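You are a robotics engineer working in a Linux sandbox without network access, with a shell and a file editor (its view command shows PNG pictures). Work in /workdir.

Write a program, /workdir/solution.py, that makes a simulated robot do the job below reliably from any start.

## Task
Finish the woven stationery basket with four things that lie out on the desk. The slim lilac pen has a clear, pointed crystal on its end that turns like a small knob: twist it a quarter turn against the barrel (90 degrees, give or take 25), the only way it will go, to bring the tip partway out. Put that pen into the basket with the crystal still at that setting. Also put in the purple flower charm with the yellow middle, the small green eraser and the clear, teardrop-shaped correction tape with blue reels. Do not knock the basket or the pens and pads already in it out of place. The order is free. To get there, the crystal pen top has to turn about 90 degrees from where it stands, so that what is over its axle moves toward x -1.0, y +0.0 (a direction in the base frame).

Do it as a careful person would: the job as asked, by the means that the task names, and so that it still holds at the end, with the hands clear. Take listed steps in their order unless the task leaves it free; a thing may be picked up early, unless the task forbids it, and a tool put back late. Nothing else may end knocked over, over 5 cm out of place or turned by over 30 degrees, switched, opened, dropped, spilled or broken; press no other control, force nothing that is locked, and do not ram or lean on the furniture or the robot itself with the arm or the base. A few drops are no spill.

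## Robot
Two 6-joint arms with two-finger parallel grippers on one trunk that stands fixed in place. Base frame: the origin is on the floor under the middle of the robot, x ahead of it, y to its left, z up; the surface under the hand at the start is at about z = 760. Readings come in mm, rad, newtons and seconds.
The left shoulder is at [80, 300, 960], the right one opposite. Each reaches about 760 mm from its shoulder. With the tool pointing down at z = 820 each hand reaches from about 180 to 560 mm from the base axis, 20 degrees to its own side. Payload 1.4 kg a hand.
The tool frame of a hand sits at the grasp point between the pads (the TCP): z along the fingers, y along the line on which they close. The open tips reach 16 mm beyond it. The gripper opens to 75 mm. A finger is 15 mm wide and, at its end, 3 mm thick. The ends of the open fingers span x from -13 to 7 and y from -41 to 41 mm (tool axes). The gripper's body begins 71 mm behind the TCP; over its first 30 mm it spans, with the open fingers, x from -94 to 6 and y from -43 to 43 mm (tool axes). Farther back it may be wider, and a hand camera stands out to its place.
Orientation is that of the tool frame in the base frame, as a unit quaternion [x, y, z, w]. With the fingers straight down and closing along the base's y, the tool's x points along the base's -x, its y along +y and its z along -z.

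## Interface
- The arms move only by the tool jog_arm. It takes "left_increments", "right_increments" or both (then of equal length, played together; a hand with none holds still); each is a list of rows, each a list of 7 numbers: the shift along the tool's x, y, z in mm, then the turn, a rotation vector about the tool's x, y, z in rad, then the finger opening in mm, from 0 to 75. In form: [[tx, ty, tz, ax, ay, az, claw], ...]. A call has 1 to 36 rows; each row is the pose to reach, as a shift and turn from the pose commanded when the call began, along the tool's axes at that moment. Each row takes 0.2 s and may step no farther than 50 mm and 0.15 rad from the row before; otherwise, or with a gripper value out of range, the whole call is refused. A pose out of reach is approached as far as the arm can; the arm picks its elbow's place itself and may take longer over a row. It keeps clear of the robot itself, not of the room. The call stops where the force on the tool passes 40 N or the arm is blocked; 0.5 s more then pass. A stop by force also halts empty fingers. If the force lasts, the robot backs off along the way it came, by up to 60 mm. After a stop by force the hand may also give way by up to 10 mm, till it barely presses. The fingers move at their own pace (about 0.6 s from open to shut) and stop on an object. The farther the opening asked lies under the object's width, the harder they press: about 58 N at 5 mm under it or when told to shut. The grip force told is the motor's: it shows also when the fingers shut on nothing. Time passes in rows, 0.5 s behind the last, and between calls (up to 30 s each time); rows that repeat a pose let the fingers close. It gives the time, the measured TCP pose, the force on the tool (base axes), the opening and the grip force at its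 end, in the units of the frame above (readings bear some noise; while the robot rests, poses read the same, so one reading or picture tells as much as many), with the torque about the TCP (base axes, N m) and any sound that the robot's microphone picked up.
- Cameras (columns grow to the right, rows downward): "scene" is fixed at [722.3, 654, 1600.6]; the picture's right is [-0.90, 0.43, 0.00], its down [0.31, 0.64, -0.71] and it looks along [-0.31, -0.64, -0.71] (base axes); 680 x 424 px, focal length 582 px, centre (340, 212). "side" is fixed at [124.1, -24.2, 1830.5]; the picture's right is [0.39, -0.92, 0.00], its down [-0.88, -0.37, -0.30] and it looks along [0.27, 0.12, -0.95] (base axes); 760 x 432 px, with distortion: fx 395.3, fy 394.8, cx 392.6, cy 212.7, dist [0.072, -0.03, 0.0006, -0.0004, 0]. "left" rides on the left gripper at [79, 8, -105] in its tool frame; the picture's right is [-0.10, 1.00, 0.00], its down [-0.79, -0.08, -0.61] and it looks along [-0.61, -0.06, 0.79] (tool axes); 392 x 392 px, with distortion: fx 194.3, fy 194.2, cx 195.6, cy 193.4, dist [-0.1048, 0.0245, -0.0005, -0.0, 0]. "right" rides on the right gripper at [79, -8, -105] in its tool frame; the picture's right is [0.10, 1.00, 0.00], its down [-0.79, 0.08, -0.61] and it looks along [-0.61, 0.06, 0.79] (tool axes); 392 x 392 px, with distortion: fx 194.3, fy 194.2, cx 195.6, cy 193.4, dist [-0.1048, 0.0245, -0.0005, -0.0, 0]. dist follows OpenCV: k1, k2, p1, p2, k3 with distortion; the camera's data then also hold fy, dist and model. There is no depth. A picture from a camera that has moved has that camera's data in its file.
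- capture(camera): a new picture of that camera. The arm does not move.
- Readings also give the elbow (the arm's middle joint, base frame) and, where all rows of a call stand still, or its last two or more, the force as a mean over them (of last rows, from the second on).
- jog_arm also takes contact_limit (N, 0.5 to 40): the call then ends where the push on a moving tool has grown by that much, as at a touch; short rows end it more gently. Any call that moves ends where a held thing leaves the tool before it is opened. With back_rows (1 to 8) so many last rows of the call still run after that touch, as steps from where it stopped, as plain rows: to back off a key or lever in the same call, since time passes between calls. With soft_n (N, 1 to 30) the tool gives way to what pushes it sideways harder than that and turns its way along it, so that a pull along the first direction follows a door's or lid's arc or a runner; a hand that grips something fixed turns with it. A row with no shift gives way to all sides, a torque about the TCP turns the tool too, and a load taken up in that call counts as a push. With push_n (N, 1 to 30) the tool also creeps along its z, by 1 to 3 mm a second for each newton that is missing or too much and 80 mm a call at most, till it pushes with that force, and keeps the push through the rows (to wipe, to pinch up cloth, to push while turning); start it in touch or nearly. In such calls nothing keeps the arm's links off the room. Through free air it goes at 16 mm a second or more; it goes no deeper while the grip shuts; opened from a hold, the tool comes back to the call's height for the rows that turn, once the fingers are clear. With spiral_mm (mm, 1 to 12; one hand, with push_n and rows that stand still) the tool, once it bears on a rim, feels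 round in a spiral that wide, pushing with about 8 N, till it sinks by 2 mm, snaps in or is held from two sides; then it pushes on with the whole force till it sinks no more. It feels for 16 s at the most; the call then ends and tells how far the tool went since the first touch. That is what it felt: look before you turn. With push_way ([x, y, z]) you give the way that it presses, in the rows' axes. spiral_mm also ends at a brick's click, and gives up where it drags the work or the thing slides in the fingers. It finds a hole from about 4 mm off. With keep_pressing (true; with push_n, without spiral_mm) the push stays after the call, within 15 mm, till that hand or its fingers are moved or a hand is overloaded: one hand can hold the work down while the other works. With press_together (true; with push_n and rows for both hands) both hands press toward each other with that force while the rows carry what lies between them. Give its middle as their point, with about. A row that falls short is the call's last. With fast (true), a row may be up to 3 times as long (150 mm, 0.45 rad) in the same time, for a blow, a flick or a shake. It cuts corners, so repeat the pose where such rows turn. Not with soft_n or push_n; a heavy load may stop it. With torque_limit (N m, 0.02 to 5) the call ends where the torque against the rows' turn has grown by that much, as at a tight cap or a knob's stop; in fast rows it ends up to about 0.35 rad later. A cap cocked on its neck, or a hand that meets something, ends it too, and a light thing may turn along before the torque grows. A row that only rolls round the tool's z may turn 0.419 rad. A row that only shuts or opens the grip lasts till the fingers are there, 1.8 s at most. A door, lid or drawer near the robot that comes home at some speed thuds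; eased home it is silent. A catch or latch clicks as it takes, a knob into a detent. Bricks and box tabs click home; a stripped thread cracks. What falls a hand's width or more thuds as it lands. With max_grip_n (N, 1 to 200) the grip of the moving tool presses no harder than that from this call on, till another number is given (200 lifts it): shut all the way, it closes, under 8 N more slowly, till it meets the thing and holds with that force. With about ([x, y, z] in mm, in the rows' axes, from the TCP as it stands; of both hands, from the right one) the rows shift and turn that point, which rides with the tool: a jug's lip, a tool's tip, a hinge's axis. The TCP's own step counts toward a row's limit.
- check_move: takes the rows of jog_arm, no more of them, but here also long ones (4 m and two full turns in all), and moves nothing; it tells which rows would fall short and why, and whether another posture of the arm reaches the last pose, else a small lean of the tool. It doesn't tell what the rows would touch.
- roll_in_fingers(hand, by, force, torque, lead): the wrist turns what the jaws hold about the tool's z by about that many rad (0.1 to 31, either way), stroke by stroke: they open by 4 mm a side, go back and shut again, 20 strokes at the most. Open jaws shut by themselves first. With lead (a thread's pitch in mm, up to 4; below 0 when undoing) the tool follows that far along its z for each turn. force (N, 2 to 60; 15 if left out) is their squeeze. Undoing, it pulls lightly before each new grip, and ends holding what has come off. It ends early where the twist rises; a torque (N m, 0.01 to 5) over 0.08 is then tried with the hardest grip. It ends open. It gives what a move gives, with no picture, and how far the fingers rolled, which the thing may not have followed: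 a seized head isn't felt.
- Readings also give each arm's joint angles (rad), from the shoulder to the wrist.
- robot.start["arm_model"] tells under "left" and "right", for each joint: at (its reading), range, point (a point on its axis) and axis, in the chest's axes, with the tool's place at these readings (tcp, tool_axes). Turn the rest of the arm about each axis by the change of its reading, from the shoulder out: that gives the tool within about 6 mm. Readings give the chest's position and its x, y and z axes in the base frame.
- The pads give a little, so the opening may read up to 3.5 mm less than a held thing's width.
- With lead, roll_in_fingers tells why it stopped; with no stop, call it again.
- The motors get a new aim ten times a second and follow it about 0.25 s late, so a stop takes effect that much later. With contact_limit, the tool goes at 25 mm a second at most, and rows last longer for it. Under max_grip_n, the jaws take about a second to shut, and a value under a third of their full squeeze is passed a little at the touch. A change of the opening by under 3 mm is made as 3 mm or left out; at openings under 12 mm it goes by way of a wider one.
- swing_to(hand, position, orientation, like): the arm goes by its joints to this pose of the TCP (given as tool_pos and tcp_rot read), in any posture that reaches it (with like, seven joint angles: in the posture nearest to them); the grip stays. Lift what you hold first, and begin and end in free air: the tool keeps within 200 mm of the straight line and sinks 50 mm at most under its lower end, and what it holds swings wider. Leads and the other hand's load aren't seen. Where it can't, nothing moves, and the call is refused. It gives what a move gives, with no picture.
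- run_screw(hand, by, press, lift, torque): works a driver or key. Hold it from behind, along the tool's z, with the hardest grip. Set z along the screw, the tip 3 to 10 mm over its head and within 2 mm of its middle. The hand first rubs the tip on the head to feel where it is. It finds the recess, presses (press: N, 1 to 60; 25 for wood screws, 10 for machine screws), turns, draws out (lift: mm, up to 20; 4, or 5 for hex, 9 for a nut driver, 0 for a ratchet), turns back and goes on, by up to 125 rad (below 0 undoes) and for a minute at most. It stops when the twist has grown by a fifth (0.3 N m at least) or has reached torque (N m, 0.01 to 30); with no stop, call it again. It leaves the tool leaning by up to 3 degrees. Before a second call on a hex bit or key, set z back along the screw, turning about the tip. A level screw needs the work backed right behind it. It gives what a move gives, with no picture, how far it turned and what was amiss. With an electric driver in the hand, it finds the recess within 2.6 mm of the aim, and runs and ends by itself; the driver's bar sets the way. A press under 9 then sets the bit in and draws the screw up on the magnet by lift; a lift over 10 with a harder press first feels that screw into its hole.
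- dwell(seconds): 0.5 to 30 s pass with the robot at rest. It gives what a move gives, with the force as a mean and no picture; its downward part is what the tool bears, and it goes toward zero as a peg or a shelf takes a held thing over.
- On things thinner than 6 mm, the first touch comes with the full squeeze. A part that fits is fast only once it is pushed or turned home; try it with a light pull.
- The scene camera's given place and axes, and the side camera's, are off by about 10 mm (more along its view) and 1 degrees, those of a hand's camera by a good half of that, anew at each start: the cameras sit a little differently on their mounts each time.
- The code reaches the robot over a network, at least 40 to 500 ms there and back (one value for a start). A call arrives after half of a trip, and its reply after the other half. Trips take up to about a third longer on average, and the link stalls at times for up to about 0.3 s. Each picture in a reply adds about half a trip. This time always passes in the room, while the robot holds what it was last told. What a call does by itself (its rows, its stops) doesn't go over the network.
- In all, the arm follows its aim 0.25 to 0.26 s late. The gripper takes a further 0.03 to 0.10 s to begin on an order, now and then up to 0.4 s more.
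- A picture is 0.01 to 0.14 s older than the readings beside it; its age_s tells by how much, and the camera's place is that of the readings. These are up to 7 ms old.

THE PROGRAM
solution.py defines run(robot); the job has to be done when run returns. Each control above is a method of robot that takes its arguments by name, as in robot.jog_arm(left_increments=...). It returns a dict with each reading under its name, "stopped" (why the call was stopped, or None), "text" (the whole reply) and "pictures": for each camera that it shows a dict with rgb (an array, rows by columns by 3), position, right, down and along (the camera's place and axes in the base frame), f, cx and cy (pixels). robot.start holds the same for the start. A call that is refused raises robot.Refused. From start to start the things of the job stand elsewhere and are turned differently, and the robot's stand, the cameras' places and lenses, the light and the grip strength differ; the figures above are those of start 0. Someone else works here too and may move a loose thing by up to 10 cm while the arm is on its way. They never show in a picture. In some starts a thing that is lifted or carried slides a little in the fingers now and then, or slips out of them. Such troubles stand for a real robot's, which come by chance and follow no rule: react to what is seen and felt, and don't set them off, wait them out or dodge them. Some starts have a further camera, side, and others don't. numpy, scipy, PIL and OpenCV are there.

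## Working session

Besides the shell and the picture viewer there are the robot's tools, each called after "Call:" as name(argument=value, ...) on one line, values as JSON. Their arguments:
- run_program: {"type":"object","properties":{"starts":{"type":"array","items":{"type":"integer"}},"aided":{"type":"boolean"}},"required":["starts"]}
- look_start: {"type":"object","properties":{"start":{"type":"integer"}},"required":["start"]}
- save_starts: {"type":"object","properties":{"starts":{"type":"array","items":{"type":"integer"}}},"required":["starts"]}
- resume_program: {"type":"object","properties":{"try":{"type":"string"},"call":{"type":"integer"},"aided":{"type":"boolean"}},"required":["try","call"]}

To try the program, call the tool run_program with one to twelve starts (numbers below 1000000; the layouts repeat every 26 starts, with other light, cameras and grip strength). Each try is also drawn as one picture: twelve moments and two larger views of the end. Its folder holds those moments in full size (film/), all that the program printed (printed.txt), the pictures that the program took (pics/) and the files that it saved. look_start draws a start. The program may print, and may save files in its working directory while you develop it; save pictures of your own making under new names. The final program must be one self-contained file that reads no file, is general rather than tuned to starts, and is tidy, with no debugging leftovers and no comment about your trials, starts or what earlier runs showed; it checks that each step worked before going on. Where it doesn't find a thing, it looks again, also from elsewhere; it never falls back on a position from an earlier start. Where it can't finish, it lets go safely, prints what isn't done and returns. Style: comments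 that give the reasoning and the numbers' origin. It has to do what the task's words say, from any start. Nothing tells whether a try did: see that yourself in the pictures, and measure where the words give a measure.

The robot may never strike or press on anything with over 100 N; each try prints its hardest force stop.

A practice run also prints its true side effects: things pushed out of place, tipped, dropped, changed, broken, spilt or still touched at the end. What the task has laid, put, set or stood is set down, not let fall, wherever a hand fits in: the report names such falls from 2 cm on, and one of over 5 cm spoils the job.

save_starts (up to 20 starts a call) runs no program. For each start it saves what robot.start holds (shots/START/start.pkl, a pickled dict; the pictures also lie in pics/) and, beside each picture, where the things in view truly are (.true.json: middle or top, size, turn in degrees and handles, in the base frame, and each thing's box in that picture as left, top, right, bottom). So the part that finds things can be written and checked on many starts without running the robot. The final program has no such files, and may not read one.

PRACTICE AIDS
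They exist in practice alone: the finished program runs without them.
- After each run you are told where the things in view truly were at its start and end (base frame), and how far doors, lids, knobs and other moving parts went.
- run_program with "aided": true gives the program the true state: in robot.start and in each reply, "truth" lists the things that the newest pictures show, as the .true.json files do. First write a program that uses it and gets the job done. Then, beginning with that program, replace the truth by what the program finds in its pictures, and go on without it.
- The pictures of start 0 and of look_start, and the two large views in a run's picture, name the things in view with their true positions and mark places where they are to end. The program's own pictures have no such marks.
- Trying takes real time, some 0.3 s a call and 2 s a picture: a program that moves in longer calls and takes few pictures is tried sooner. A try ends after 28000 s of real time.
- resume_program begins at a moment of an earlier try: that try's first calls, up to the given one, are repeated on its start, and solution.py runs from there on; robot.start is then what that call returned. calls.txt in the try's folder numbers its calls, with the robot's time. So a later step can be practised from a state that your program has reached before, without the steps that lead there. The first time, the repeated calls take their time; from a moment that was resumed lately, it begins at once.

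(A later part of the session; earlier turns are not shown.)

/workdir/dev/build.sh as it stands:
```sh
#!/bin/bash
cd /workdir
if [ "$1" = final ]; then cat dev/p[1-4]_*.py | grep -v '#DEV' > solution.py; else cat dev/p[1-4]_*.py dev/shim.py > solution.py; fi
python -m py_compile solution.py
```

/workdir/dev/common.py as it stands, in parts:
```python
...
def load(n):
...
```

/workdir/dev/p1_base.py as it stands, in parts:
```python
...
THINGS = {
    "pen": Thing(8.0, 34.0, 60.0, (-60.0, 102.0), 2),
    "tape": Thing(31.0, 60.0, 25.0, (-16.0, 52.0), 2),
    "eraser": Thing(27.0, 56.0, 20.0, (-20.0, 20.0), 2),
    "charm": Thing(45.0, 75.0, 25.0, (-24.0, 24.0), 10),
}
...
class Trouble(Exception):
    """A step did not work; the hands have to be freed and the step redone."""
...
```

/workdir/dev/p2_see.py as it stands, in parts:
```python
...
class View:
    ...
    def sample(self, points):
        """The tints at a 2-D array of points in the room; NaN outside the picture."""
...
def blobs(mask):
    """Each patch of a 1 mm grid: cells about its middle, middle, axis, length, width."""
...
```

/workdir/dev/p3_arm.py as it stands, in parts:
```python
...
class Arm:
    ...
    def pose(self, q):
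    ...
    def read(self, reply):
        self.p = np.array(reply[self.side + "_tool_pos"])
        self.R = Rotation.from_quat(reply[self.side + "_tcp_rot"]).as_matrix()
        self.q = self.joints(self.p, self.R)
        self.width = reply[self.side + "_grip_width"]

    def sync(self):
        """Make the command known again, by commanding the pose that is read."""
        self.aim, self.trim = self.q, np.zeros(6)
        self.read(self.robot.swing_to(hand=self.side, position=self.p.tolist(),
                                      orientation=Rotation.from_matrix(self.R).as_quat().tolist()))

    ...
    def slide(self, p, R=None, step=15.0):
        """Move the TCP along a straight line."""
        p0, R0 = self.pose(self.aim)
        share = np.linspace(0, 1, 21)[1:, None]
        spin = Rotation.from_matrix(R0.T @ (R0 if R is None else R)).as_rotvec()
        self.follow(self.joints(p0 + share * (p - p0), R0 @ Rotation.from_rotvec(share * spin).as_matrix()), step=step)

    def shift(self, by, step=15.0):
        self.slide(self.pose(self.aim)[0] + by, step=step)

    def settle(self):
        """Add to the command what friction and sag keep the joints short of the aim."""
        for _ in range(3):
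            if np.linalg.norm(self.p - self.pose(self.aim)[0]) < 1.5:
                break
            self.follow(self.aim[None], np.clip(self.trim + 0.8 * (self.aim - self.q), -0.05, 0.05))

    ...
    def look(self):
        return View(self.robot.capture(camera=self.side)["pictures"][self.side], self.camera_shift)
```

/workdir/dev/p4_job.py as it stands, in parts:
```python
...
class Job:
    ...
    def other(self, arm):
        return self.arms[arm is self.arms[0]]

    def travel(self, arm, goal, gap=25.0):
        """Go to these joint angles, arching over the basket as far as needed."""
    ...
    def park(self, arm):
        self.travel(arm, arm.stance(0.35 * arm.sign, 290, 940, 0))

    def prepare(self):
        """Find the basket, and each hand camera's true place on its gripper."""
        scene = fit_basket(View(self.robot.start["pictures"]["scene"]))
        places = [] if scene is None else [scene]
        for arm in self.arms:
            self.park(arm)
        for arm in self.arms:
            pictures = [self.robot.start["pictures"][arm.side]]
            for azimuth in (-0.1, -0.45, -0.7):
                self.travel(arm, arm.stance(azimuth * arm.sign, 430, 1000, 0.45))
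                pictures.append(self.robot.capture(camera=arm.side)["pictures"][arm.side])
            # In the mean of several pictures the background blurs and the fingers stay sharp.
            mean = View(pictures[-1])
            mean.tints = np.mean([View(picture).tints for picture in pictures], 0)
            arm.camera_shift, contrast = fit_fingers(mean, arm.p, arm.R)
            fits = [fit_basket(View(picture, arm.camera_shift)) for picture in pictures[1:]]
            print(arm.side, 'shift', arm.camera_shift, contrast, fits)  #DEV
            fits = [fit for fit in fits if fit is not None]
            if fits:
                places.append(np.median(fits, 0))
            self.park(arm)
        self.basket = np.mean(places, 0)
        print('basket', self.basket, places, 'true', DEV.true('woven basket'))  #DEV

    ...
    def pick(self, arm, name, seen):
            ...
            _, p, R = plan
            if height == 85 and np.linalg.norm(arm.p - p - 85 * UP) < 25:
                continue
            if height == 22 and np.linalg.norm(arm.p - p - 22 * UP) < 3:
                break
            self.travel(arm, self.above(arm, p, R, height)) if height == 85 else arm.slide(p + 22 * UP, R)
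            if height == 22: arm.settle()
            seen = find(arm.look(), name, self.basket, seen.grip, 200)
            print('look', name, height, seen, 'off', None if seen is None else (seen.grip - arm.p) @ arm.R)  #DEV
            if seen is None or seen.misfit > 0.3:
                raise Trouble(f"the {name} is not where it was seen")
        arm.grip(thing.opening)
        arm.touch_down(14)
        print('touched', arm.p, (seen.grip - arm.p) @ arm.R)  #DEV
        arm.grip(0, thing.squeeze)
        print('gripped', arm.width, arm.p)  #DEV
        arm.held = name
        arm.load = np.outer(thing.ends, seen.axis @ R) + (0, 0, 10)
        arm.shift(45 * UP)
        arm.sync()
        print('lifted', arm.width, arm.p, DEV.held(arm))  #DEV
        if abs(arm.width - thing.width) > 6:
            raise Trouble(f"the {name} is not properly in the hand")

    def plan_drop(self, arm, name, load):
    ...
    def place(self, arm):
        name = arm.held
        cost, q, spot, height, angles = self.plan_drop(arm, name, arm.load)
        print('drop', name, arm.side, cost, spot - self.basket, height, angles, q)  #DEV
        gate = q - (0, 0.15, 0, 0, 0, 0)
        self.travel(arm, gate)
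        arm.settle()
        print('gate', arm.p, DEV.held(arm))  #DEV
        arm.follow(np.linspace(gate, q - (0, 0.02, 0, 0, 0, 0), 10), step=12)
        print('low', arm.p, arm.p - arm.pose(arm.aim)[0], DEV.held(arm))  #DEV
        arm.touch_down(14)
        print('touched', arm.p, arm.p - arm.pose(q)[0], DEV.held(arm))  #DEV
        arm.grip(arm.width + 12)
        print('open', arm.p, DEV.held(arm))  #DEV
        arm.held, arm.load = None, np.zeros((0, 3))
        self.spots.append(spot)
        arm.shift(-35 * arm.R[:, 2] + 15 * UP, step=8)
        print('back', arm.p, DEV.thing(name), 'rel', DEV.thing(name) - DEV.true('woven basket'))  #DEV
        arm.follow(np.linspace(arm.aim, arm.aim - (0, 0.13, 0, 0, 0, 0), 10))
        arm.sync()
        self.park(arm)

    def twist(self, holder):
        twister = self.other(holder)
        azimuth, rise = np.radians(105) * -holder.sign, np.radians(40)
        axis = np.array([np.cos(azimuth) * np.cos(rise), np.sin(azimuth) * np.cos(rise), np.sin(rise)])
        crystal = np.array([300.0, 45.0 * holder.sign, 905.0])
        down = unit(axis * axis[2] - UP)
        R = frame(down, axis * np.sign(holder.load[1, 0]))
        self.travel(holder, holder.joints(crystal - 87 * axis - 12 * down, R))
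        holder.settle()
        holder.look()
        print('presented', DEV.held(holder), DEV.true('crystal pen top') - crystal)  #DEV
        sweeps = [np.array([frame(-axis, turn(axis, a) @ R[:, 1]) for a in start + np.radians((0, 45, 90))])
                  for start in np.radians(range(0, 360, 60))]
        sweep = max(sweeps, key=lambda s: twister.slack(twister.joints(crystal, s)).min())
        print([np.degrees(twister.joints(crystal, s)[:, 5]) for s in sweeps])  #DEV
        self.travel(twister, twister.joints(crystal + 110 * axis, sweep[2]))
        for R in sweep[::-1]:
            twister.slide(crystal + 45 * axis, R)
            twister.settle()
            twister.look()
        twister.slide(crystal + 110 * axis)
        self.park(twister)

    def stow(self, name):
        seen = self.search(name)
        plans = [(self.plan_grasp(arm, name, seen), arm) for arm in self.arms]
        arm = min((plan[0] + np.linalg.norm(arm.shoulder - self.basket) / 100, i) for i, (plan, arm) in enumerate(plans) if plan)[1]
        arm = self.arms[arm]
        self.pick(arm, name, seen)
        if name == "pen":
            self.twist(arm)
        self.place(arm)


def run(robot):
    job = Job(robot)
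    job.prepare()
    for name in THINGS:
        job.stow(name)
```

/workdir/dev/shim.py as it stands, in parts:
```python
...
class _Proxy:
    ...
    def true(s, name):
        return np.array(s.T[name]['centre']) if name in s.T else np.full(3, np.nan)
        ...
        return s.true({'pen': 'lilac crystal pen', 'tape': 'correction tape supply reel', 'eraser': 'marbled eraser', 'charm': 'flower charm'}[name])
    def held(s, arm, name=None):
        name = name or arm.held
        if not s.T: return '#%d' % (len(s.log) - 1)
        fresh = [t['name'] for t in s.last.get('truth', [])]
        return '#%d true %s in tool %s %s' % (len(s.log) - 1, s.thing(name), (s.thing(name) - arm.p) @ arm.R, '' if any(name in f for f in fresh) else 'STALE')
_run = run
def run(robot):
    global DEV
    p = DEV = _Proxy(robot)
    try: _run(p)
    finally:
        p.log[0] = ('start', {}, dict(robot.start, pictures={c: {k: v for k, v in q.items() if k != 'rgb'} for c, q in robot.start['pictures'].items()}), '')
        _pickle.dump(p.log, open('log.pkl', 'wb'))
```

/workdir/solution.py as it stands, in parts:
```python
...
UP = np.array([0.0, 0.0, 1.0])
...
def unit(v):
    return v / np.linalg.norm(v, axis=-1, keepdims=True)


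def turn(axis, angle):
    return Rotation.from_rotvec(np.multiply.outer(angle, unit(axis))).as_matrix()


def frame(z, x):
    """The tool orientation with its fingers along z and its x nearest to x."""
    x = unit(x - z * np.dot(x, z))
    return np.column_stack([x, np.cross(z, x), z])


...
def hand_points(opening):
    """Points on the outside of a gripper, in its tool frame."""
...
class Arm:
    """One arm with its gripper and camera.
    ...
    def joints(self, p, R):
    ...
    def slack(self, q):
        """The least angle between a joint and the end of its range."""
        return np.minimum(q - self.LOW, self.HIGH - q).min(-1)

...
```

View /workdir/view/a.png

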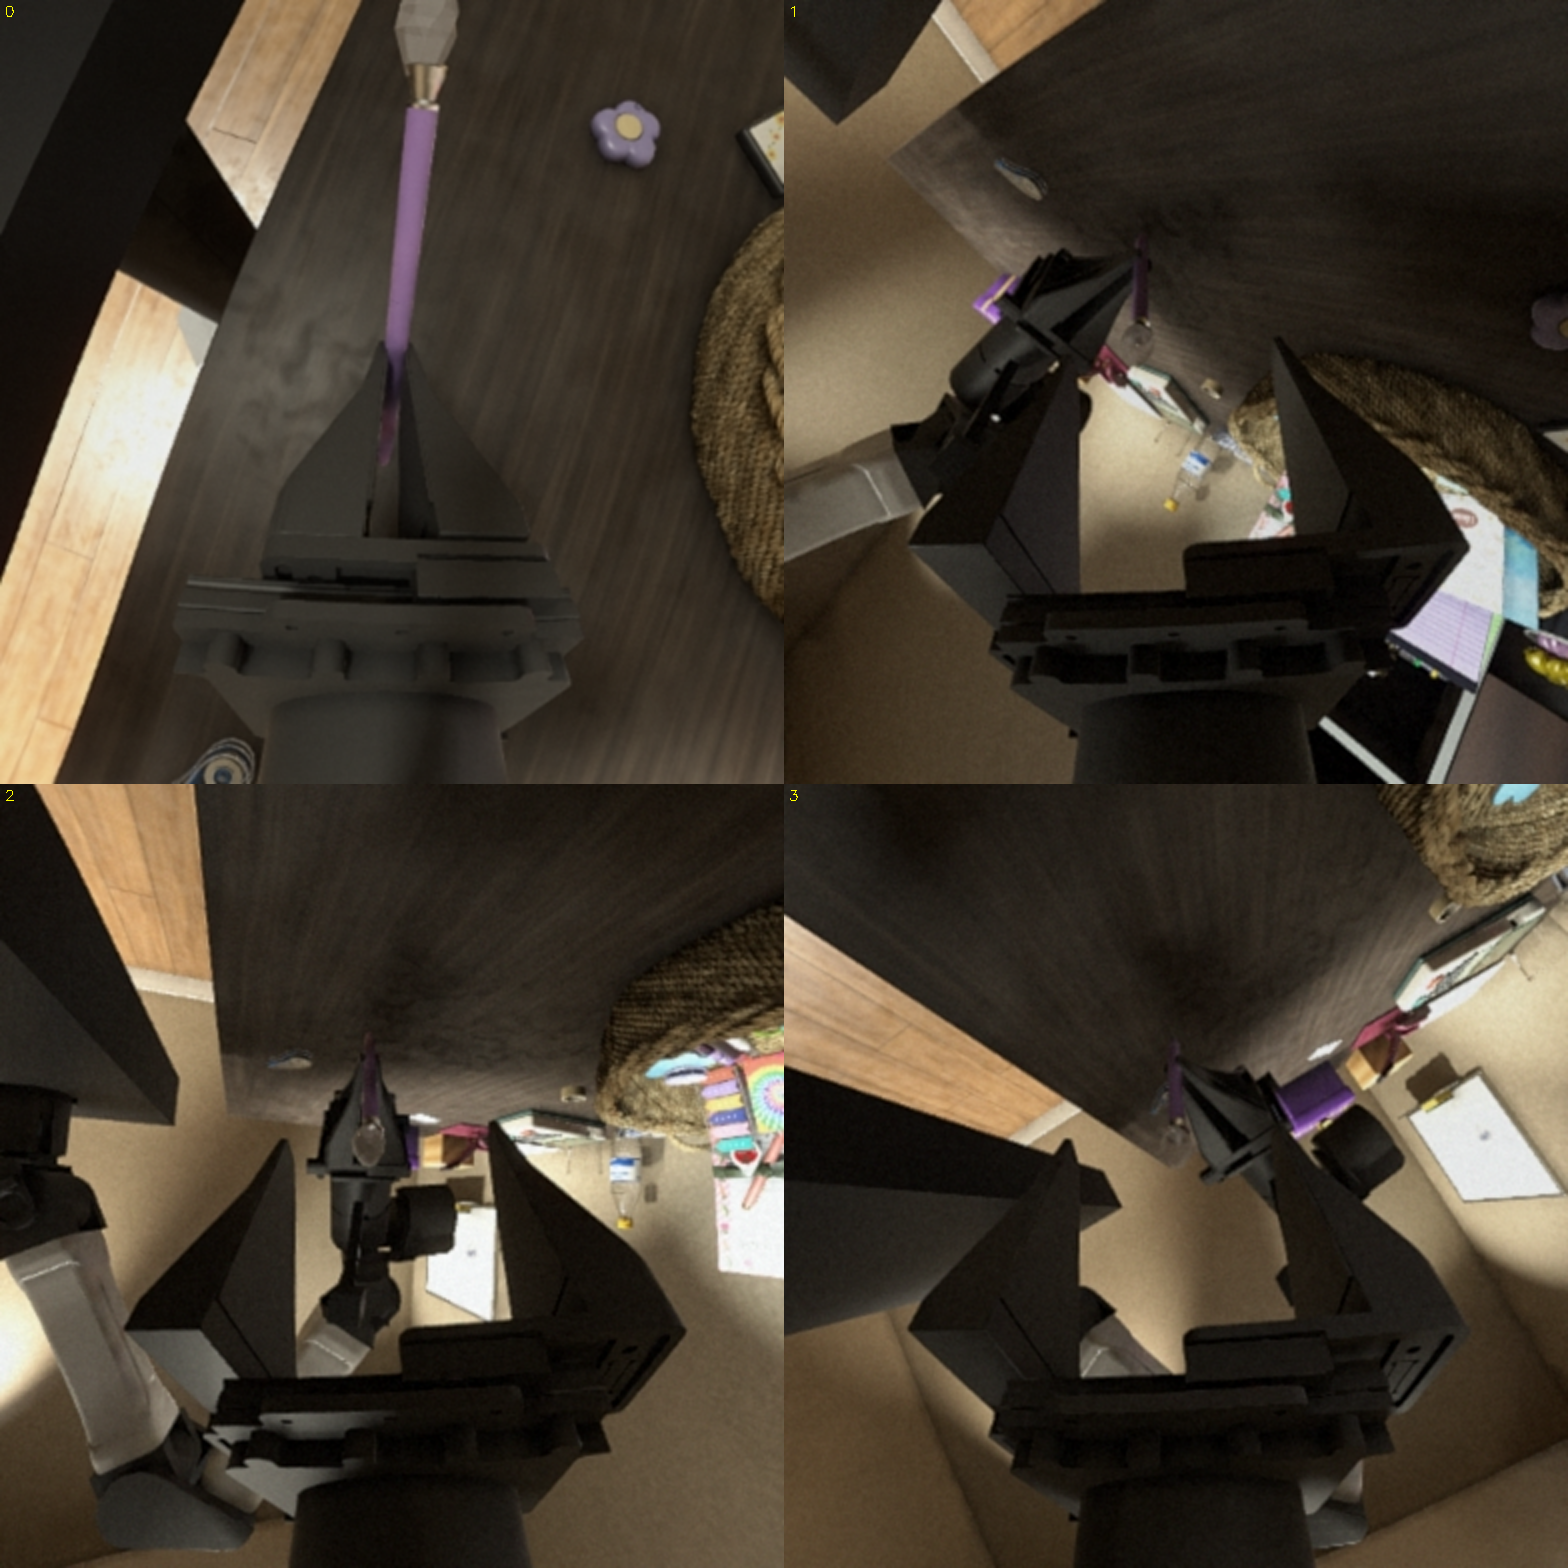

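View /workdir/runs/010_start2/film.png

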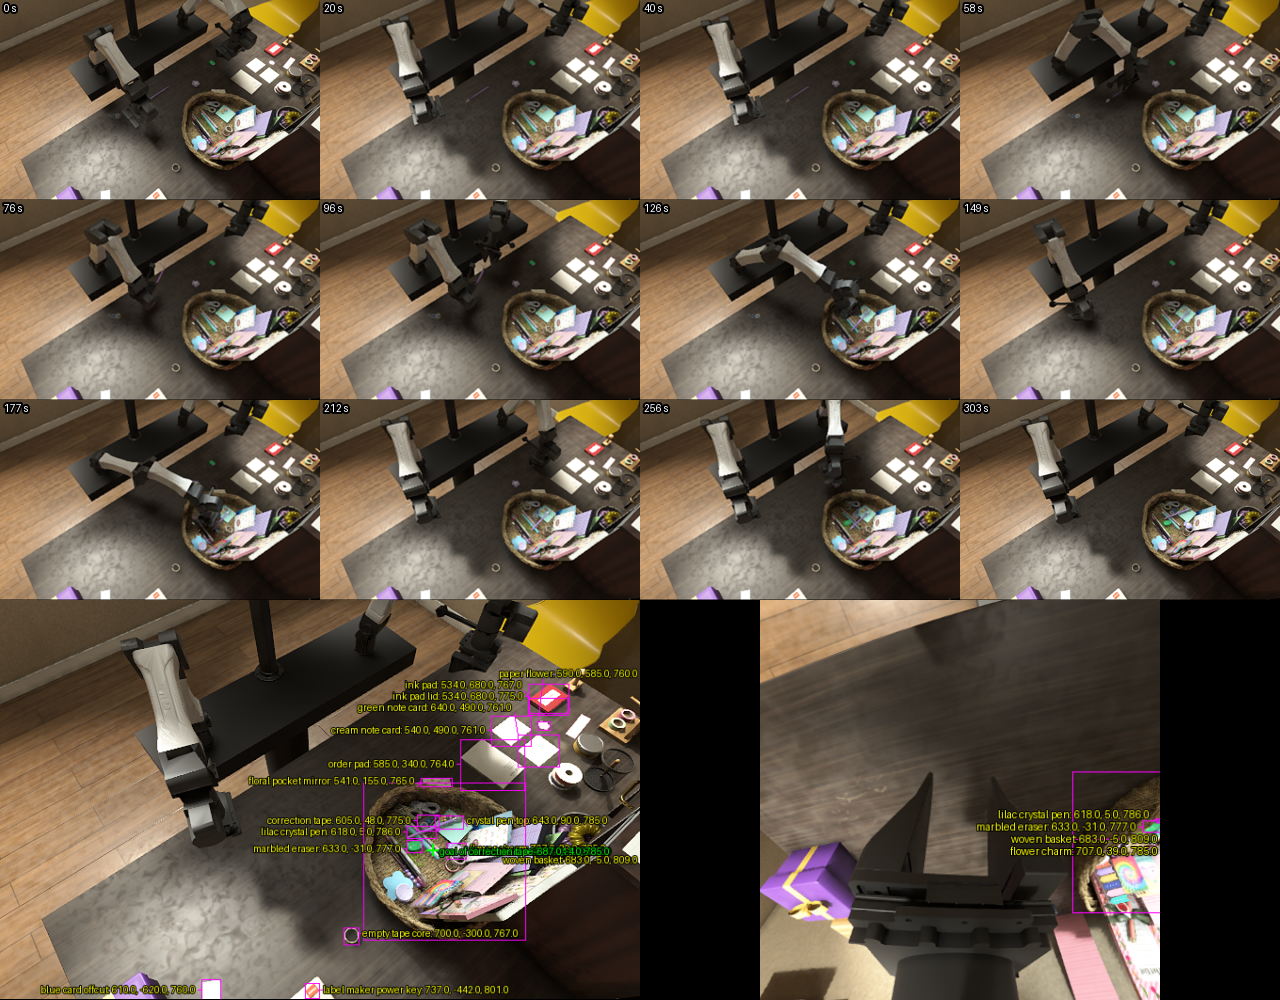

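```bash
cd /workdir; python - <<'E'
import pickle
L=pickle.load(open('runs/010_start2/log.pkl','rb'))
for i in (36,65,66):
    print(i,L[i][0],L[i][3],L[i][2]['text'][:600].split('right_joint')[0].split('\nleft_tool')[0], L[i][2]['right_force'])
print(L[65][2]['text'][-900:])
E
cat > dev/t9.py <<'E'
import sys; sys.path.insert(0,'dev'); sys.path.insert(0,'.')
from common import load
from solution import *
import itertools
np.set_printoptions(precision=2,suppress=True,linewidth=200)
class Fake:
    def __init__(s,st): s.start=st
    def swing_to(s,**k): return s.start
s,T=load(0)
H,W=Arm(Fake(s),'right'),Arm(Fake(s),'left')
hh=hand_points(10)
for el in (50,55,60,65,70):
    res=[]
    for az in range(75,151,15):
        a,e=np.radians([az,el]);c=np.array([np.cos(a)*np.cos(e),np.sin(a)*np.cos(e),np.sin(e)])
        for phi in range(-30,31,15):
            z=turn(c,np.radians(phi))@unit(-UP+c*c[2])
            C=np.array(list(itertools.product((270,300,330),(-60,-30,0,30,60,90),(920,940,960))),float)
            sl=np.full(len(C),9.)
            for sign in (1,-1):
                Rh=frame(z,sign*c);ph=C-87*c-12*z
                P=ph[:,None]+hh@Rh.T
                sl=np.minimum(sl,np.where((P[...,2].min(1)>795)&(P[...,0].max(1)<420)&((C-147*c)[:,2]>795),H.slack(H.joints(ph,Rh)),-1))
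            for k in (-75,0,75):
                Rt=frame(-c,turn(c,np.radians(k))@-UP)
                for back in (0,80): sl=np.minimum(sl,W.slack(W.joints(C+back*c,Rt)))
            i=sl.argmax();res.append((sl[i],az,el,phi,C[i],H.joints(C[i]-87*c-12*z,frame(z,c)),H.joints(C[i]-87*c-12*z,frame(z,-c))))
    res.sort(key=lambda r:-r[0])
    for r in res[:3]: print('%.2f'%r[0],*r[1:])
E
python dev/t9.py
```

```text
36 jog_arm  stow>pick>touch_down>stay>send time_s: 61.4 [-1.0, -1.4, 3.7]
65 jog_arm  stow>place>touch_down>stay>send time_s: 120.0 [8.7, 4.0, 2.5]
66 jog_arm  stow>place>grip>stay>send time_s: 121.5 [7.3, 3.0, 0.0]
time_s: 120.0
left_tool_pos: [331.6, 398.5, 942.2]
left_tcp_rot: [-0.17, 0.985, -0.004, 0.003]
left_force: [-2.5, -0.8, -1.6]
left_mean force: [-3.02, -1.81, -1.03]
left_torque: [-0.03, -0.08, -0.01]
left_grip_width: 75.0
left_gripper_force: 0.0
left_joint angles: [-0.351, 0.237, 0.0, 1.71, 1.19, 1.562, -0.009]
left_elbow: [136.9, 328.0, 1216.9]
right_tool_pos: [673.9, 13.2, 810.3]
right_tcp_rot: [0.656, 0.682, 0.273, 0.173]
right_force: [8.7, 4.0, 2.5]
right_mean force: [-0.88, -0.68, 2.8]
right_torque: [-0.13, 0.15, -0.01]
right_grip_width: 6.2
right_gripper_force: 56.4
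right_joint angles: [0.443, 1.353, 0.0, 0.545, 0.597, 1.696, 1.934]
right_elbow: [311.0, -181.0, 1017.1]
right joints allow a turn about the tool's z of: [0.0, -0.175]
chest position: [-0.1, 0.1, 959.9]
chest axes: [[1.0, 0.0, 0.0001], [0.0, 1.0, 0.0], [-0.0001, 0.0, 1.0]]
0.62 120 50 -15 [270. -30. 920.] [0.21 0.41 2.06 0.64 0.9  1.4 ] [ 0.41  0.12  2.1   0.65  0.87 -1.43]
0.58 135 50 -30 [270.   0. 920.] [0.31 0.47 2.05 0.37 0.96 1.48] [ 0.49  0.16  2.14  0.37  0.89 -1.39]
0.55 105 50 0 [270. -60. 920.] [0.1  0.4  2.06 0.87 0.86 1.32] [ 0.31  0.13  2.05  0.89  0.87 -1.49]
0.55 120 55 -15 [300. -30. 920.] [0.19 0.56 1.92 0.69 0.98 1.36] [ 0.35  0.27  1.98  0.68  0.97 -1.5 ]
0.53 105 55 0 [270. -60. 920.] [0.1  0.48 2.06 0.84 0.94 1.29] [ 0.29  0.18  2.07  0.85  0.96 -1.53]
0.51 120 55 -30 [330. -60. 920.] [0.07 0.51 2.11 0.25 1.03 1.55] [ 0.24  0.17  2.2   0.25  0.97 -1.31]
0.49 105 60 0 [270. -30. 940.] [0.21 0.46 2.08 0.69 1.05 1.47] [ 0.37  0.16  2.08  0.71  1.04 -1.35]
0.47 120 60 -15 [300.   0. 940.] [0.29 0.55 1.93 0.54 1.06 1.56] [ 0.42  0.27  1.97  0.56  1.03 -1.32]
0.43 120 60 -30 [330. -60. 940.] [0.08 0.49 2.12 0.24 1.1  1.61] [ 0.22  0.15  2.2   0.26  1.04 -1.25]
0.41 105 65 0 [300. -30. 940.] [0.2  0.6  1.94 0.73 1.13 1.43] [ 0.32  0.3   1.96  0.74  1.13 -1.42]
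0.39 120 65 -15 [300.   0. 940.] [0.3  0.6  1.95 0.45 1.15 1.6 ] [ 0.41  0.31  2.    0.46  1.12 -1.28]
0.39 105 65 15 [270.  30. 940.] [0.42 0.73 1.71 0.99 1.13 1.38] [ 0.52  0.49  1.69  1.01  1.15 -1.51]
0.32 105 70 0 [300.   0. 940.] [0.31 0.64 2.   0.37 1.22 1.71] [ 0.41  0.34  2.02  0.4   1.19 -1.17]
0.31 120 70 -15 [300.   0. 960.] [0.31 0.59 1.97 0.39 1.23 1.68] [ 0.41  0.29  2.01  0.42  1.2  -1.21]
0.30 105 70 15 [270.  30. 960.] [0.43 0.73 1.7  1.01 1.22 1.35] [ 0.52  0.48  1.69  1.03  1.23 -1.54]
```

```bash
cd /workdir; python - <<'E'
import re
s=open('dev/p2_see.py').read()
s+='''def locate_pen(views, crystal, axis):
    """A held pen's crystal and axis, from views of it round that axis, or None.

    `crystal` and `axis` are where they are expected. The clear crystal hardly
    shows, so this goes by the lilac shaft: each view gives a ray to the
    shaft's end and a plane through its length.
    """
    ends, planes = [], []
    for view in views:
        sheet = np.array([axis, unit(np.cross(axis, crystal - view.position))])
        corner = crystal + (-110, -50) @ sheet
        purple = view.sample(corner + np.indices((160, 101)).transpose(1, 2, 0) @ sheet)[..., 0]
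        shafts = [(len(cells), cells, middle, along * np.sign(along[0]))
                  for cells, middle, along, length, width in blobs(purple - np.nanmedian(purple) > 0.13)
                  if length > 25 and width < 18 and abs(along[0]) > 0.8]
        if not shafts:
            continue
        _, cells, middle, along = max(shafts, key=lambda shaft: shaft[2][0])
        end = corner + (middle + along * np.percentile(cells @ along, 99)) @ sheet
        ray = unit(end - view.position)
        ends.append((np.eye(3) - np.outer(ray, ray), view.position))
        planes.append(unit(np.cross(ray, along @ sheet)))
        DEV.note = (len(cells), (end - crystal) @ sheet.T, along); print('   shaft', *DEV.note)  #DEV
    if len(ends) < 2:
        return None
    end = np.linalg.solve(sum(off for off, _ in ends), sum(off @ camera for off, camera in ends))
    print('   residuals', [np.linalg.norm(off @ (end - camera)) for off, camera in ends])  #DEV
    if max(np.linalg.norm(off @ (end - camera)) for off, camera in ends) > 8:
        return None
    found = np.linalg.svd(planes)[2][2]
    found *= np.sign(found @ axis)
    return end + 22 * found, found


'''
open('dev/p2_see.py','w').write(s)
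s=open('dev/p4_job.py').read()
a=s.index('    def twist(self, holder):');b=s.index('    def stow(')
s=s[:a]+'''    def twist(self, holder):
        twister = self.other(holder)
        azimuth, rise = np.radians(105) * -holder.sign, np.radians(63)
        axis = np.array([np.cos(azimuth) * np.cos(rise), np.sin(azimuth) * np.cos(rise), np.sin(rise)])
        crystal = np.array([300.0, 30.0 * holder.sign, 940.0])
        down = unit(axis * axis[2] - UP)
        R = frame(down, axis * np.sign(holder.load[1, 0]))
        self.travel(holder, holder.joints(crystal - 87 * axis - 12 * down, R))
        holder.settle()
        holder.look()
        print('presented', DEV.held(holder), DEV.true('crystal pen top') - crystal)  #DEV

        def rolled(degrees):
            return frame(-axis, turn(-axis, np.radians(degrees)) @ down)

        twister.grip(75)
        self.travel(twister, twister.joints(crystal + 90 * axis, rolled(0)))
        for standoff, rolls in ((45, (50, -50)), (10, (-70, 70, 30))):
            views = []
            for roll in rolls:
                twister.slide(crystal + standoff * axis, rolled(roll))
                twister.settle()
                views.append(twister.look())
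            found = locate_pen(views, crystal, axis)
            if found is None:
                raise Trouble("the pen does not show in the other hand")
            print('pen at', found[0] - crystal, np.degrees(found[1] - axis), 'vs true', (found[0] - DEV.crystal()[0]) @ rolled(0), np.degrees(found[1] - DEV.crystal()[1]) @ rolled(0))  #DEV
            crystal, axis = found
        grip = np.array([-3.0, 0.0, -2.0])
        twister.slide(crystal - rolled(30) @ grip, rolled(30))
        twister.settle()
        twister.look()
        print('before', DEV.crystal(), holder.p)  #DEV
        twister.grip(25)
        twister.grip(0, 20)
        twister.look()
        print('closed', twister.width, DEV.crystal(), DEV.last[holder.side + '_tool_pos'])  #DEV
        for roll in range(15, -61, -15):
            twister.slide(crystal - rolled(roll) @ grip, rolled(roll), step=10)
            print(roll, twister.width, DEV.crystal(), (twister.p - twister.pose(twister.aim)[0]) @ twister.R, np.degrees(twister.q - twister.aim), DEV.last[holder.side + '_grip_width'])  #DEV
        twister.look()
        twister.grip(50)
        holder.look()
        print('open', DEV.crystal())  #DEV
        twister.shift(70 * axis)
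        self.park(twister)

'''+s[b:]
s=s.replace('''    for name in THINGS:
        job.stow(name)''','''    for name in ('pen',):
        job.stow(name)''')
s=s.replace('''        arm.grip(arm.width + 12)
''','''        arm.sync()
        arm.shift(8 * UP)
        print('eased', arm.p, DEV.held(arm))  #DEV
        arm.grip(arm.width + 12)
''').replace("arm.shift(-35 * arm.R[:, 2] + 15 * UP, step=8)","arm.shift(-30 * arm.R[:, 2] + 15 * UP, step=8)").replace('''        arm.sync()
        self.park(arm)''','''        self.park(arm)''')
s=re.sub(r"print\('search'.*\n","print('search', name, arm.side, azimuth, found and (found.misfit, found.grip))  #DEV\n",s)
s=s.replace("print('look', name, height, seen, 'off',","print('look', name, height, seen and round(seen.misfit, 2), 'off',")
open('dev/p4_job.py','w').write(s)
s=open('dev/shim.py').read()
s=s.replace("    def held(",'''    def crystal(s):
        if 'crystal pen top' not in s.T: return np.zeros(3), np.zeros(3), 0
        t = s.T['crystal pen top']; a = np.array(t['centre']) - s.true('lilac crystal pen'); a = unit(a / 88 + np.array(t['axis']))
        return np.array(t['centre']) + 19 * a, a, t['now']
    def held(''')
s=s.replace("    try: _run(p)\n",'''    try:
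        _run(p)
        if p.T:
            first = {}
            for _, _, r, _ in p.log:
                for t in r.get('truth', []): first.setdefault(t['name'], t)
            p.capture(camera='scene')
            mv = [(n, np.linalg.norm(p.true(n) - t['centre']), (p.T[n].get('yaw', 0) - t.get('yaw', 0) + 180) % 360 - 180) for n, t in first.items()]
            print('MOVED', [(n, round(d), round(a)) for n, d, a in mv if (d > 2 or abs(a) > 3) and not any(k in n for k in ('crystal', 'correction', 'charm', 'marbled'))])
''')
open('dev/shim.py','w').write(s)
E
dev/build.sh
```

```text
(no output)
```

Call:
run_program(starts=[2], aided=true)

```text
start 2: the program crashed; ended at 75 s after 42 calls; force stops 0; side effects: none; picture: runs/011_start2/film.png
truly, at the start (base frame, mm): lilac crystal pen middle [330.0, -73.0, 764.0], turned 0.0 degrees; crystal pen top middle [331.0, -161.0, 766.0], turned to 0.0 degrees (shut 0.0, open 180.0); woven basket middle [683.0, -5.0, 809.0], turned -90.0 degrees; flower charm middle [413.0, 100.0, 766.0], turned -6.0 degrees; marbled eraser middle [363.0, 289.0, 765.0], turned 91.0 degrees; correction tape middle [298.0, -381.0, 766.0], turned 145.0 degrees; correction tape supply reel middle [307.0, -367.0, 765.0], turned to -0.0 degrees (shut 0.0, open 360.0); correction tape takeup reel middle [297.0, -382.0, 765.0], turned to -0.0 degrees (shut 0.0, open 360.0); order pad middle [585.0, 340.0, 764.0], turned -86.0 degrees; floral pocket mirror middle [541.0, 155.0, 765.0], turned -130.0 degrees; cream note card middle [540.0, 490.0, 761.0], turned -90.0 degrees; grey floral bag clip lever middle [570.0, 68.0, 781.0], turned to -0.0 degrees (shut 0.0, open 20.0); long marker cap middle [571.0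, -68.0, 775.0], turned 83.0 degrees; grey floral bag clip middle [572.0, 70.0, 775.0], turned -55.0 degrees; empty tape core middle [700.0, -300.0, 767.0], turned -90.0 degrees; pink flower magnet middle [638.0, 98.0, 783.0], turned -90.0 degrees
truly, at the end (base frame, mm): lilac crystal pen middle [302.0, -52.0, 764.0], turned -112.0 degrees; crystal pen top middle [220.0, -23.0, 763.0], turned to 0.0 degrees (shut 0.0, open 180.0); woven basket middle [683.0, -5.0, 809.0], turned -90.0 degrees; flower charm middle [413.0, 100.0, 766.0], turned -6.0 degrees; marbled eraser middle [363.0, 289.0, 765.0], turned 91.0 degrees; correction tape middle [298.0, -381.0, 766.0], turned 145.0 degrees; long marker cap middle [571.0, -68.0, 775.0], turned 83.0 degrees; cream note card middle [540.0, 490.0, 761.0], turned -90.0 degrees; lemon print bag clip lever middle [577.0, 32.0, 781.0], turned to -0.0 degrees (shut 0.0, open 20.0); correction tape supply reel middle [307.0, -367.0, 765.0], turned to -0.0 degrees (shut 0.0, open 360.0); lemon print bag clip middle [580.0, 33.0, 775.0], turned -69.0 degrees; order pad middle [585.0, 340.0, 764.0], turned -86.0 degrees; grey floral bag clip lever middle [570.0, 68.0, 781.0], turned to -0.0 degrees (shut 0.0, open 20.0); grey floral bag clip middle [572.0, 70.0, 775.0], turned -55.0 degrees; correction tape takeup reel middle [297.0, -382.0, 765.0], turned to -0.0 degrees (shut 0.0, open 360.0); white pencil middle [625.0, -63.0, 774.0], turned 83.0 degrees
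truly, parts that move: crystal pen top turns from 0 (shut) to 180 (open) degrees: 0 at the start, 0 to 0 on the way, 0 at the end; correction tape supply reel turns from 0 (shut) to 360 (open) degrees: -0 at the start, -0 to -0 on the way, -0 at the end; correction tape takeup reel turns from 0 (shut) to 360 (open) degrees: -0 at the start, -0 to -0 on the way, -0 at the end; grey floral bag clip lever turns from 0 (shut) to 20 (open) degrees: -0 at the start, -0 to -0 on the way, -0 at the end; ink pad lid turns from 0 (shut) to 178 (open) degrees: -0 at the start, -0 to -0 on the way, -0 at the end; lemon print bag clip lever turns from 0 (shut) to 20 (open) degrees: -0 at the start, -0 to -0 on the way, -0 at the end; biscuit clip lever turns from 0 (shut) to 16 (open) degrees: -0 at the start, -0 to -0 on the way, -0 at the end
left shift [ 1.2 -2.4 -2.5] 0.7088729 [array([699.5, -27. , 828. ]), array([680., -15., 828.]), array([681.5, -16.5, 828. ])]
right shift [-1.6 -0.3 -0.4] 0.66978836 [array([710., -12., 828.]), array([704. ,  -4.5, 828. ]), array([702.5,  -1.5, 828. ])]
basket [695.   -7.5 828. ] [array([699.5,  -1.5, 828. ]), array([681.5, -16.5, 828. ]), array([704. ,  -4.5, 828. ])] true [683.  -5. 809.]
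search pen right 0.45 None
search pen right 0.0 (0.053312793664604785, array([ 343.1, -102.2,  760. ]))
look pen 85 0.03 off [-18.7  12.5 103.9]
look pen 22 0.01 off [ 0.1  4.1 38.1]
look pen 22 0.01 off [-0.2 -1.1 35.7]
touched [329.6 -79.  777.2] [ 4.1  3.  17.1]
gripped 6.2 [331.4 -77.8 777.2]
lifted 6.2 [325.9 -83.6 809.5] #39 true [330. -78. 796.] in tool [-5.8 -4.  13.4] 
   [stopped] 41 stopped in row 8 (right hand): the held thing left the tool; the commanded pose is now the measured one
Traceback (most recent call last):
  File "solution.py", line 729, in run
    _run(p)
    ~~~~^^^
  File "solution.py", line 689, in run
    job.stow(name)
    ~~~~~~~~^^^^^^
  File "solution.py", line 681, in stow
    self.twist(arm)
    ~~~~~~~~~~^^^^^
  File "solution.py", line 634, in twist
    self.travel(holder, holder.joints(crystal - 87 * axis - 12 * down, R))
    ~~~~~~~~~~~^^^^^^^^^^^^^^^^^^^^^^^^^^^^^^^^^^^^^^^^^^^^^^^^^^^^^^^^^^^
  File "solution.py", line 478, in travel
    arm.follow(path, np.zeros(6))
    ~~~~~~~~~~^^^^^^^^^^^^^^^^^^^
  File "solution.py", line 413, in follow
    self.send(commands)
    ~~~~~~~~~^^^^^^^^^^
  File "solution.py", line 397, in send
    raise Trouble(f"the {self.side} arm stopped: {reply['stopped']}")
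<run_path>.Trouble: the right arm stopped: stopped in row 8 (right hand): the held thing left the tool; the commanded pose is now the measured one
```

```bash
cd /workdir; ls; ls dev; wc -l dev/p*.py; cat dev/build.sh; cat dev/shim.py; cat dev/p1_base.py
```

```text
__pycache__
dev
pics
runs
shots
solution.py
start0
view
base.py
build.sh
collect.py
common.py
core0.py
fingers.pkl
joff.pkl
kin.py
p1_base.py
p2_see.py
p3_arm.py
p4_job.py
place_opt.py
place_opt2.py
see.py
shift.pkl
shim.py
t1.py
t10.py
t2.py
t3.py
t4.py
t5.py
t6.py
t7.py
t8.py
t9.py
   95 dev/p1_base.py
  206 dev/p2_see.py
  149 dev/p3_arm.py
  239 dev/p4_job.py
   58 dev/place_opt.py
   27 dev/place_opt2.py
  774 total
#!/bin/bash
cd /workdir
if [ "$1" = final ]; then cat dev/p[1-4]_*.py | grep -v '#DEV' > solution.py; else cat dev/p[1-4]_*.py dev/shim.py > solution.py; fi
python -m py_compile solution.py


# ---- development logging ----
import pickle as _pickle, traceback as _tb
np.set_printoptions(precision=1, suppress=True, linewidth=200, legacy='1.25')
class _Proxy:
    def __init__(s, robot):
        s._r = robot; s.start = robot.start; s.Refused = robot.Refused
        s.log = [('start', {}, robot.start, '')]; s.last = dict(robot.start); s.tag = ''
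        s.T = {t['name']: t for t in robot.start.get('truth', [])}
    def __getattr__(s, name):
        f = getattr(s._r, name)
        def call(**kw):
            r = f(**kw)
            s.last.update({k: v for k, v in r.items() if k not in ('pictures',)})
            s.T.update({t['name']: t for t in r.get('truth', [])})
            stack = [fr.name for fr in _tb.extract_stack()[:-1] if fr.filename.endswith('solution.py')]
            s.log.append((name, kw, dict(s.last, pictures={c: {k: v for k, v in p.items() if k != 'rgb'} for c, p in r.get('pictures', {}).items()}), s.tag + ' ' + '>'.join(stack[2:])))
            if r.get('stopped'): print('   [stopped]', len(s.log) - 1, r['stopped'])
            return r
        return call
    def true(s, name):
        return np.array(s.T[name]['centre']) if name in s.T else np.full(3, np.nan)
    def thing(s, name):
        return s.true({'pen': 'lilac crystal pen', 'tape': 'correction tape supply reel', 'eraser': 'marbled eraser', 'charm': 'flower charm'}[name])
    def crystal(s):
        if 'crystal pen top' not in s.T: return np.zeros(3), np.zeros(3), 0
        t = s.T['crystal pen top']; a = np.array(t['centre']) - s.true('lilac crystal pen'); a = unit(a / 88 + np.array(t['axis']))
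        return np.array(t['centre']) + 19 * a, a, t['now']
    def held(s, arm, name=None):
        name = name or arm.held
        if not s.T: return '#%d' % (len(s.log) - 1)
        fresh = [t['name'] for t in s.last.get('truth', [])]
        return '#%d true %s in tool %s %s' % (len(s.log) - 1, s.thing(name), (s.thing(name) - arm.p) @ arm.R, '' if any(name in f for f in fresh) else 'STALE')
_run = run
def run(robot):
    global DEV
    p = DEV = _Proxy(robot)
    try:
        _run(p)
        if p.T:
            first = {}
            for _, _, r, _ in p.log:
                for t in r.get('truth', []): first.setdefault(t['name'], t)
            p.capture(camera='scene')
            mv = [(n, np.linalg.norm(p.true(n) - t['centre']), (p.T[n].get('yaw', 0) - t.get('yaw', 0) + 180) % 360 - 180) for n, t in first.items()]
            print('MOVED', [(n, round(d), round(a)) for n, d, a in mv if (d > 2 or abs(a) > 3) and not any(k in n for k in ('crystal', 'correction', 'charm', 'marbled'))])
    finally:
        p.log[0] = ('start', {}, dict(robot.start, pictures={c: {k: v for k, v in q.items() if k != 'rgb'} for c, q in robot.start['pictures'].items()}), '')
        _pickle.dump(p.log, open('log.pkl', 'wb'))
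"""Put the pen, the charm, the eraser and the correction tape into the basket.

Each thing is found with a hand camera, picked from the desk and set down on
the basket's contents. On the way one hand holds the pen by its barrel while
the other turns the crystal. Units are mm, rad and N, in the base frame.
"""
from collections import namedtuple
from itertools import product

import cv2
import numpy as np
from scipy import ndimage
from scipy.spatial.transform import Rotation

UP = np.array([0.0, 0.0, 1.0])
DESK = 760.0
TIPS = 16.0  # the fingertips reach this far beyond the TCP

# The basket as measured in pictures: a round wall, pens and pads lying in its
# front half, and tall pads standing at its back.
RIM_RADIUS, RIM_Z = 196.0, 828.0  # where the wall is widest
FOOT_RADIUS = 173.0
CONTENTS_Z = 778.0

# width: across the grip. opening: of the fingers around it. squeeze: N.
# ends: how far it reaches along its axis from the grip. ways: how many grips,
# evenly spaced round the vertical, are alike.
Thing = namedtuple("Thing", "width opening squeeze ends ways")
THINGS = {
    "pen": Thing(8.0, 34.0, 60.0, (-60.0, 102.0), 2),
    "tape": Thing(31.0, 60.0, 25.0, (-16.0, 52.0), 2),
    "eraser": Thing(27.0, 56.0, 20.0, (-20.0, 20.0), 2),
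    "charm": Thing(45.0, 75.0, 25.0, (-24.0, 24.0), 10),
}

Sighting = namedtuple("Sighting", "misfit grip axis")


class Trouble(Exception):
    """A step did not work; the hands have to be freed and the step redone."""


# ---------------------------------------------------------------- geometry

def unit(v):
    return v / np.linalg.norm(v, axis=-1, keepdims=True)


def turn(axis, angle):
    return Rotation.from_rotvec(np.multiply.outer(angle, unit(axis))).as_matrix()


def frame(z, x):
    """The tool orientation with its fingers along z and its x nearest to x."""
    x = unit(x - z * np.dot(x, z))
    return np.column_stack([x, np.cross(z, x), z])


def steps(half, step):
    return np.arange(-half, half + step / 2, step)


def hand_points(opening):
    """Points on the outside of a gripper, in its tool frame."""
    finger = [(2, 3, 16), (6, 7, -10), (-20, 7, -10), (6, 16, -31), (-35, 16, -31),
              *((x, 26, -55) for x in (4, -30, -65)), (-94, 24, -65)]
    fingers = [(x, side * (opening / 2 + y), z) for x, y, z in finger for side in (1, -1)]
    body = product((6, -27, -60, -94), (-43, 0, 43), (-71, -86, -101))
    motor = [(-44 + 31 * np.cos(a), 31 * np.sin(a), z)
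             for a in np.radians(range(0, 360, 45)) for z in range(-115, -210, -18)]
    camera = product((30, 63, 95), (-24, 24), (-92, -121))
    return np.array([*fingers, *body, *motor, *camera], float)


def ground(points, basket):
    """The height of the desk or the basket under each point.

    The rim, 840 high at radius 175, is taken 10 mm thicker all round for the
    errors of cameras and arms. The standing pads are a steep slope behind the
    basket's middle that begins earlier on the left.
    """
    dx, dy = points[..., 0] - basket[0], points[..., 1] - basket[1]
    radius = np.hypot(dx, dy)
    wall = np.interp(radius, [125, 138, 146, 158, 192, 204, 212, 225],
                     [CONTENTS_Z, 826, 842, 851, 851, 842, 826, DESK])
    pads = CONTENTS_Z + 3 * np.maximum(dx - 25, np.minimum(dx + 15, dy - 65))
    return np.where(radius < 260, np.maximum(wall, pads), wall) if False else np.maximum(wall, np.where((radius < 240) & (pads > CONTENTS_Z), pads, 0))


def clearance(p, R, hull, basket):
    """How far the hull could sink from each pose before it meets something."""
    points = p[..., None, :] + hull @ np.swapaxes(R, -1, -2)
    return (points[..., 2] - ground(points, basket)).min(-1)
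```

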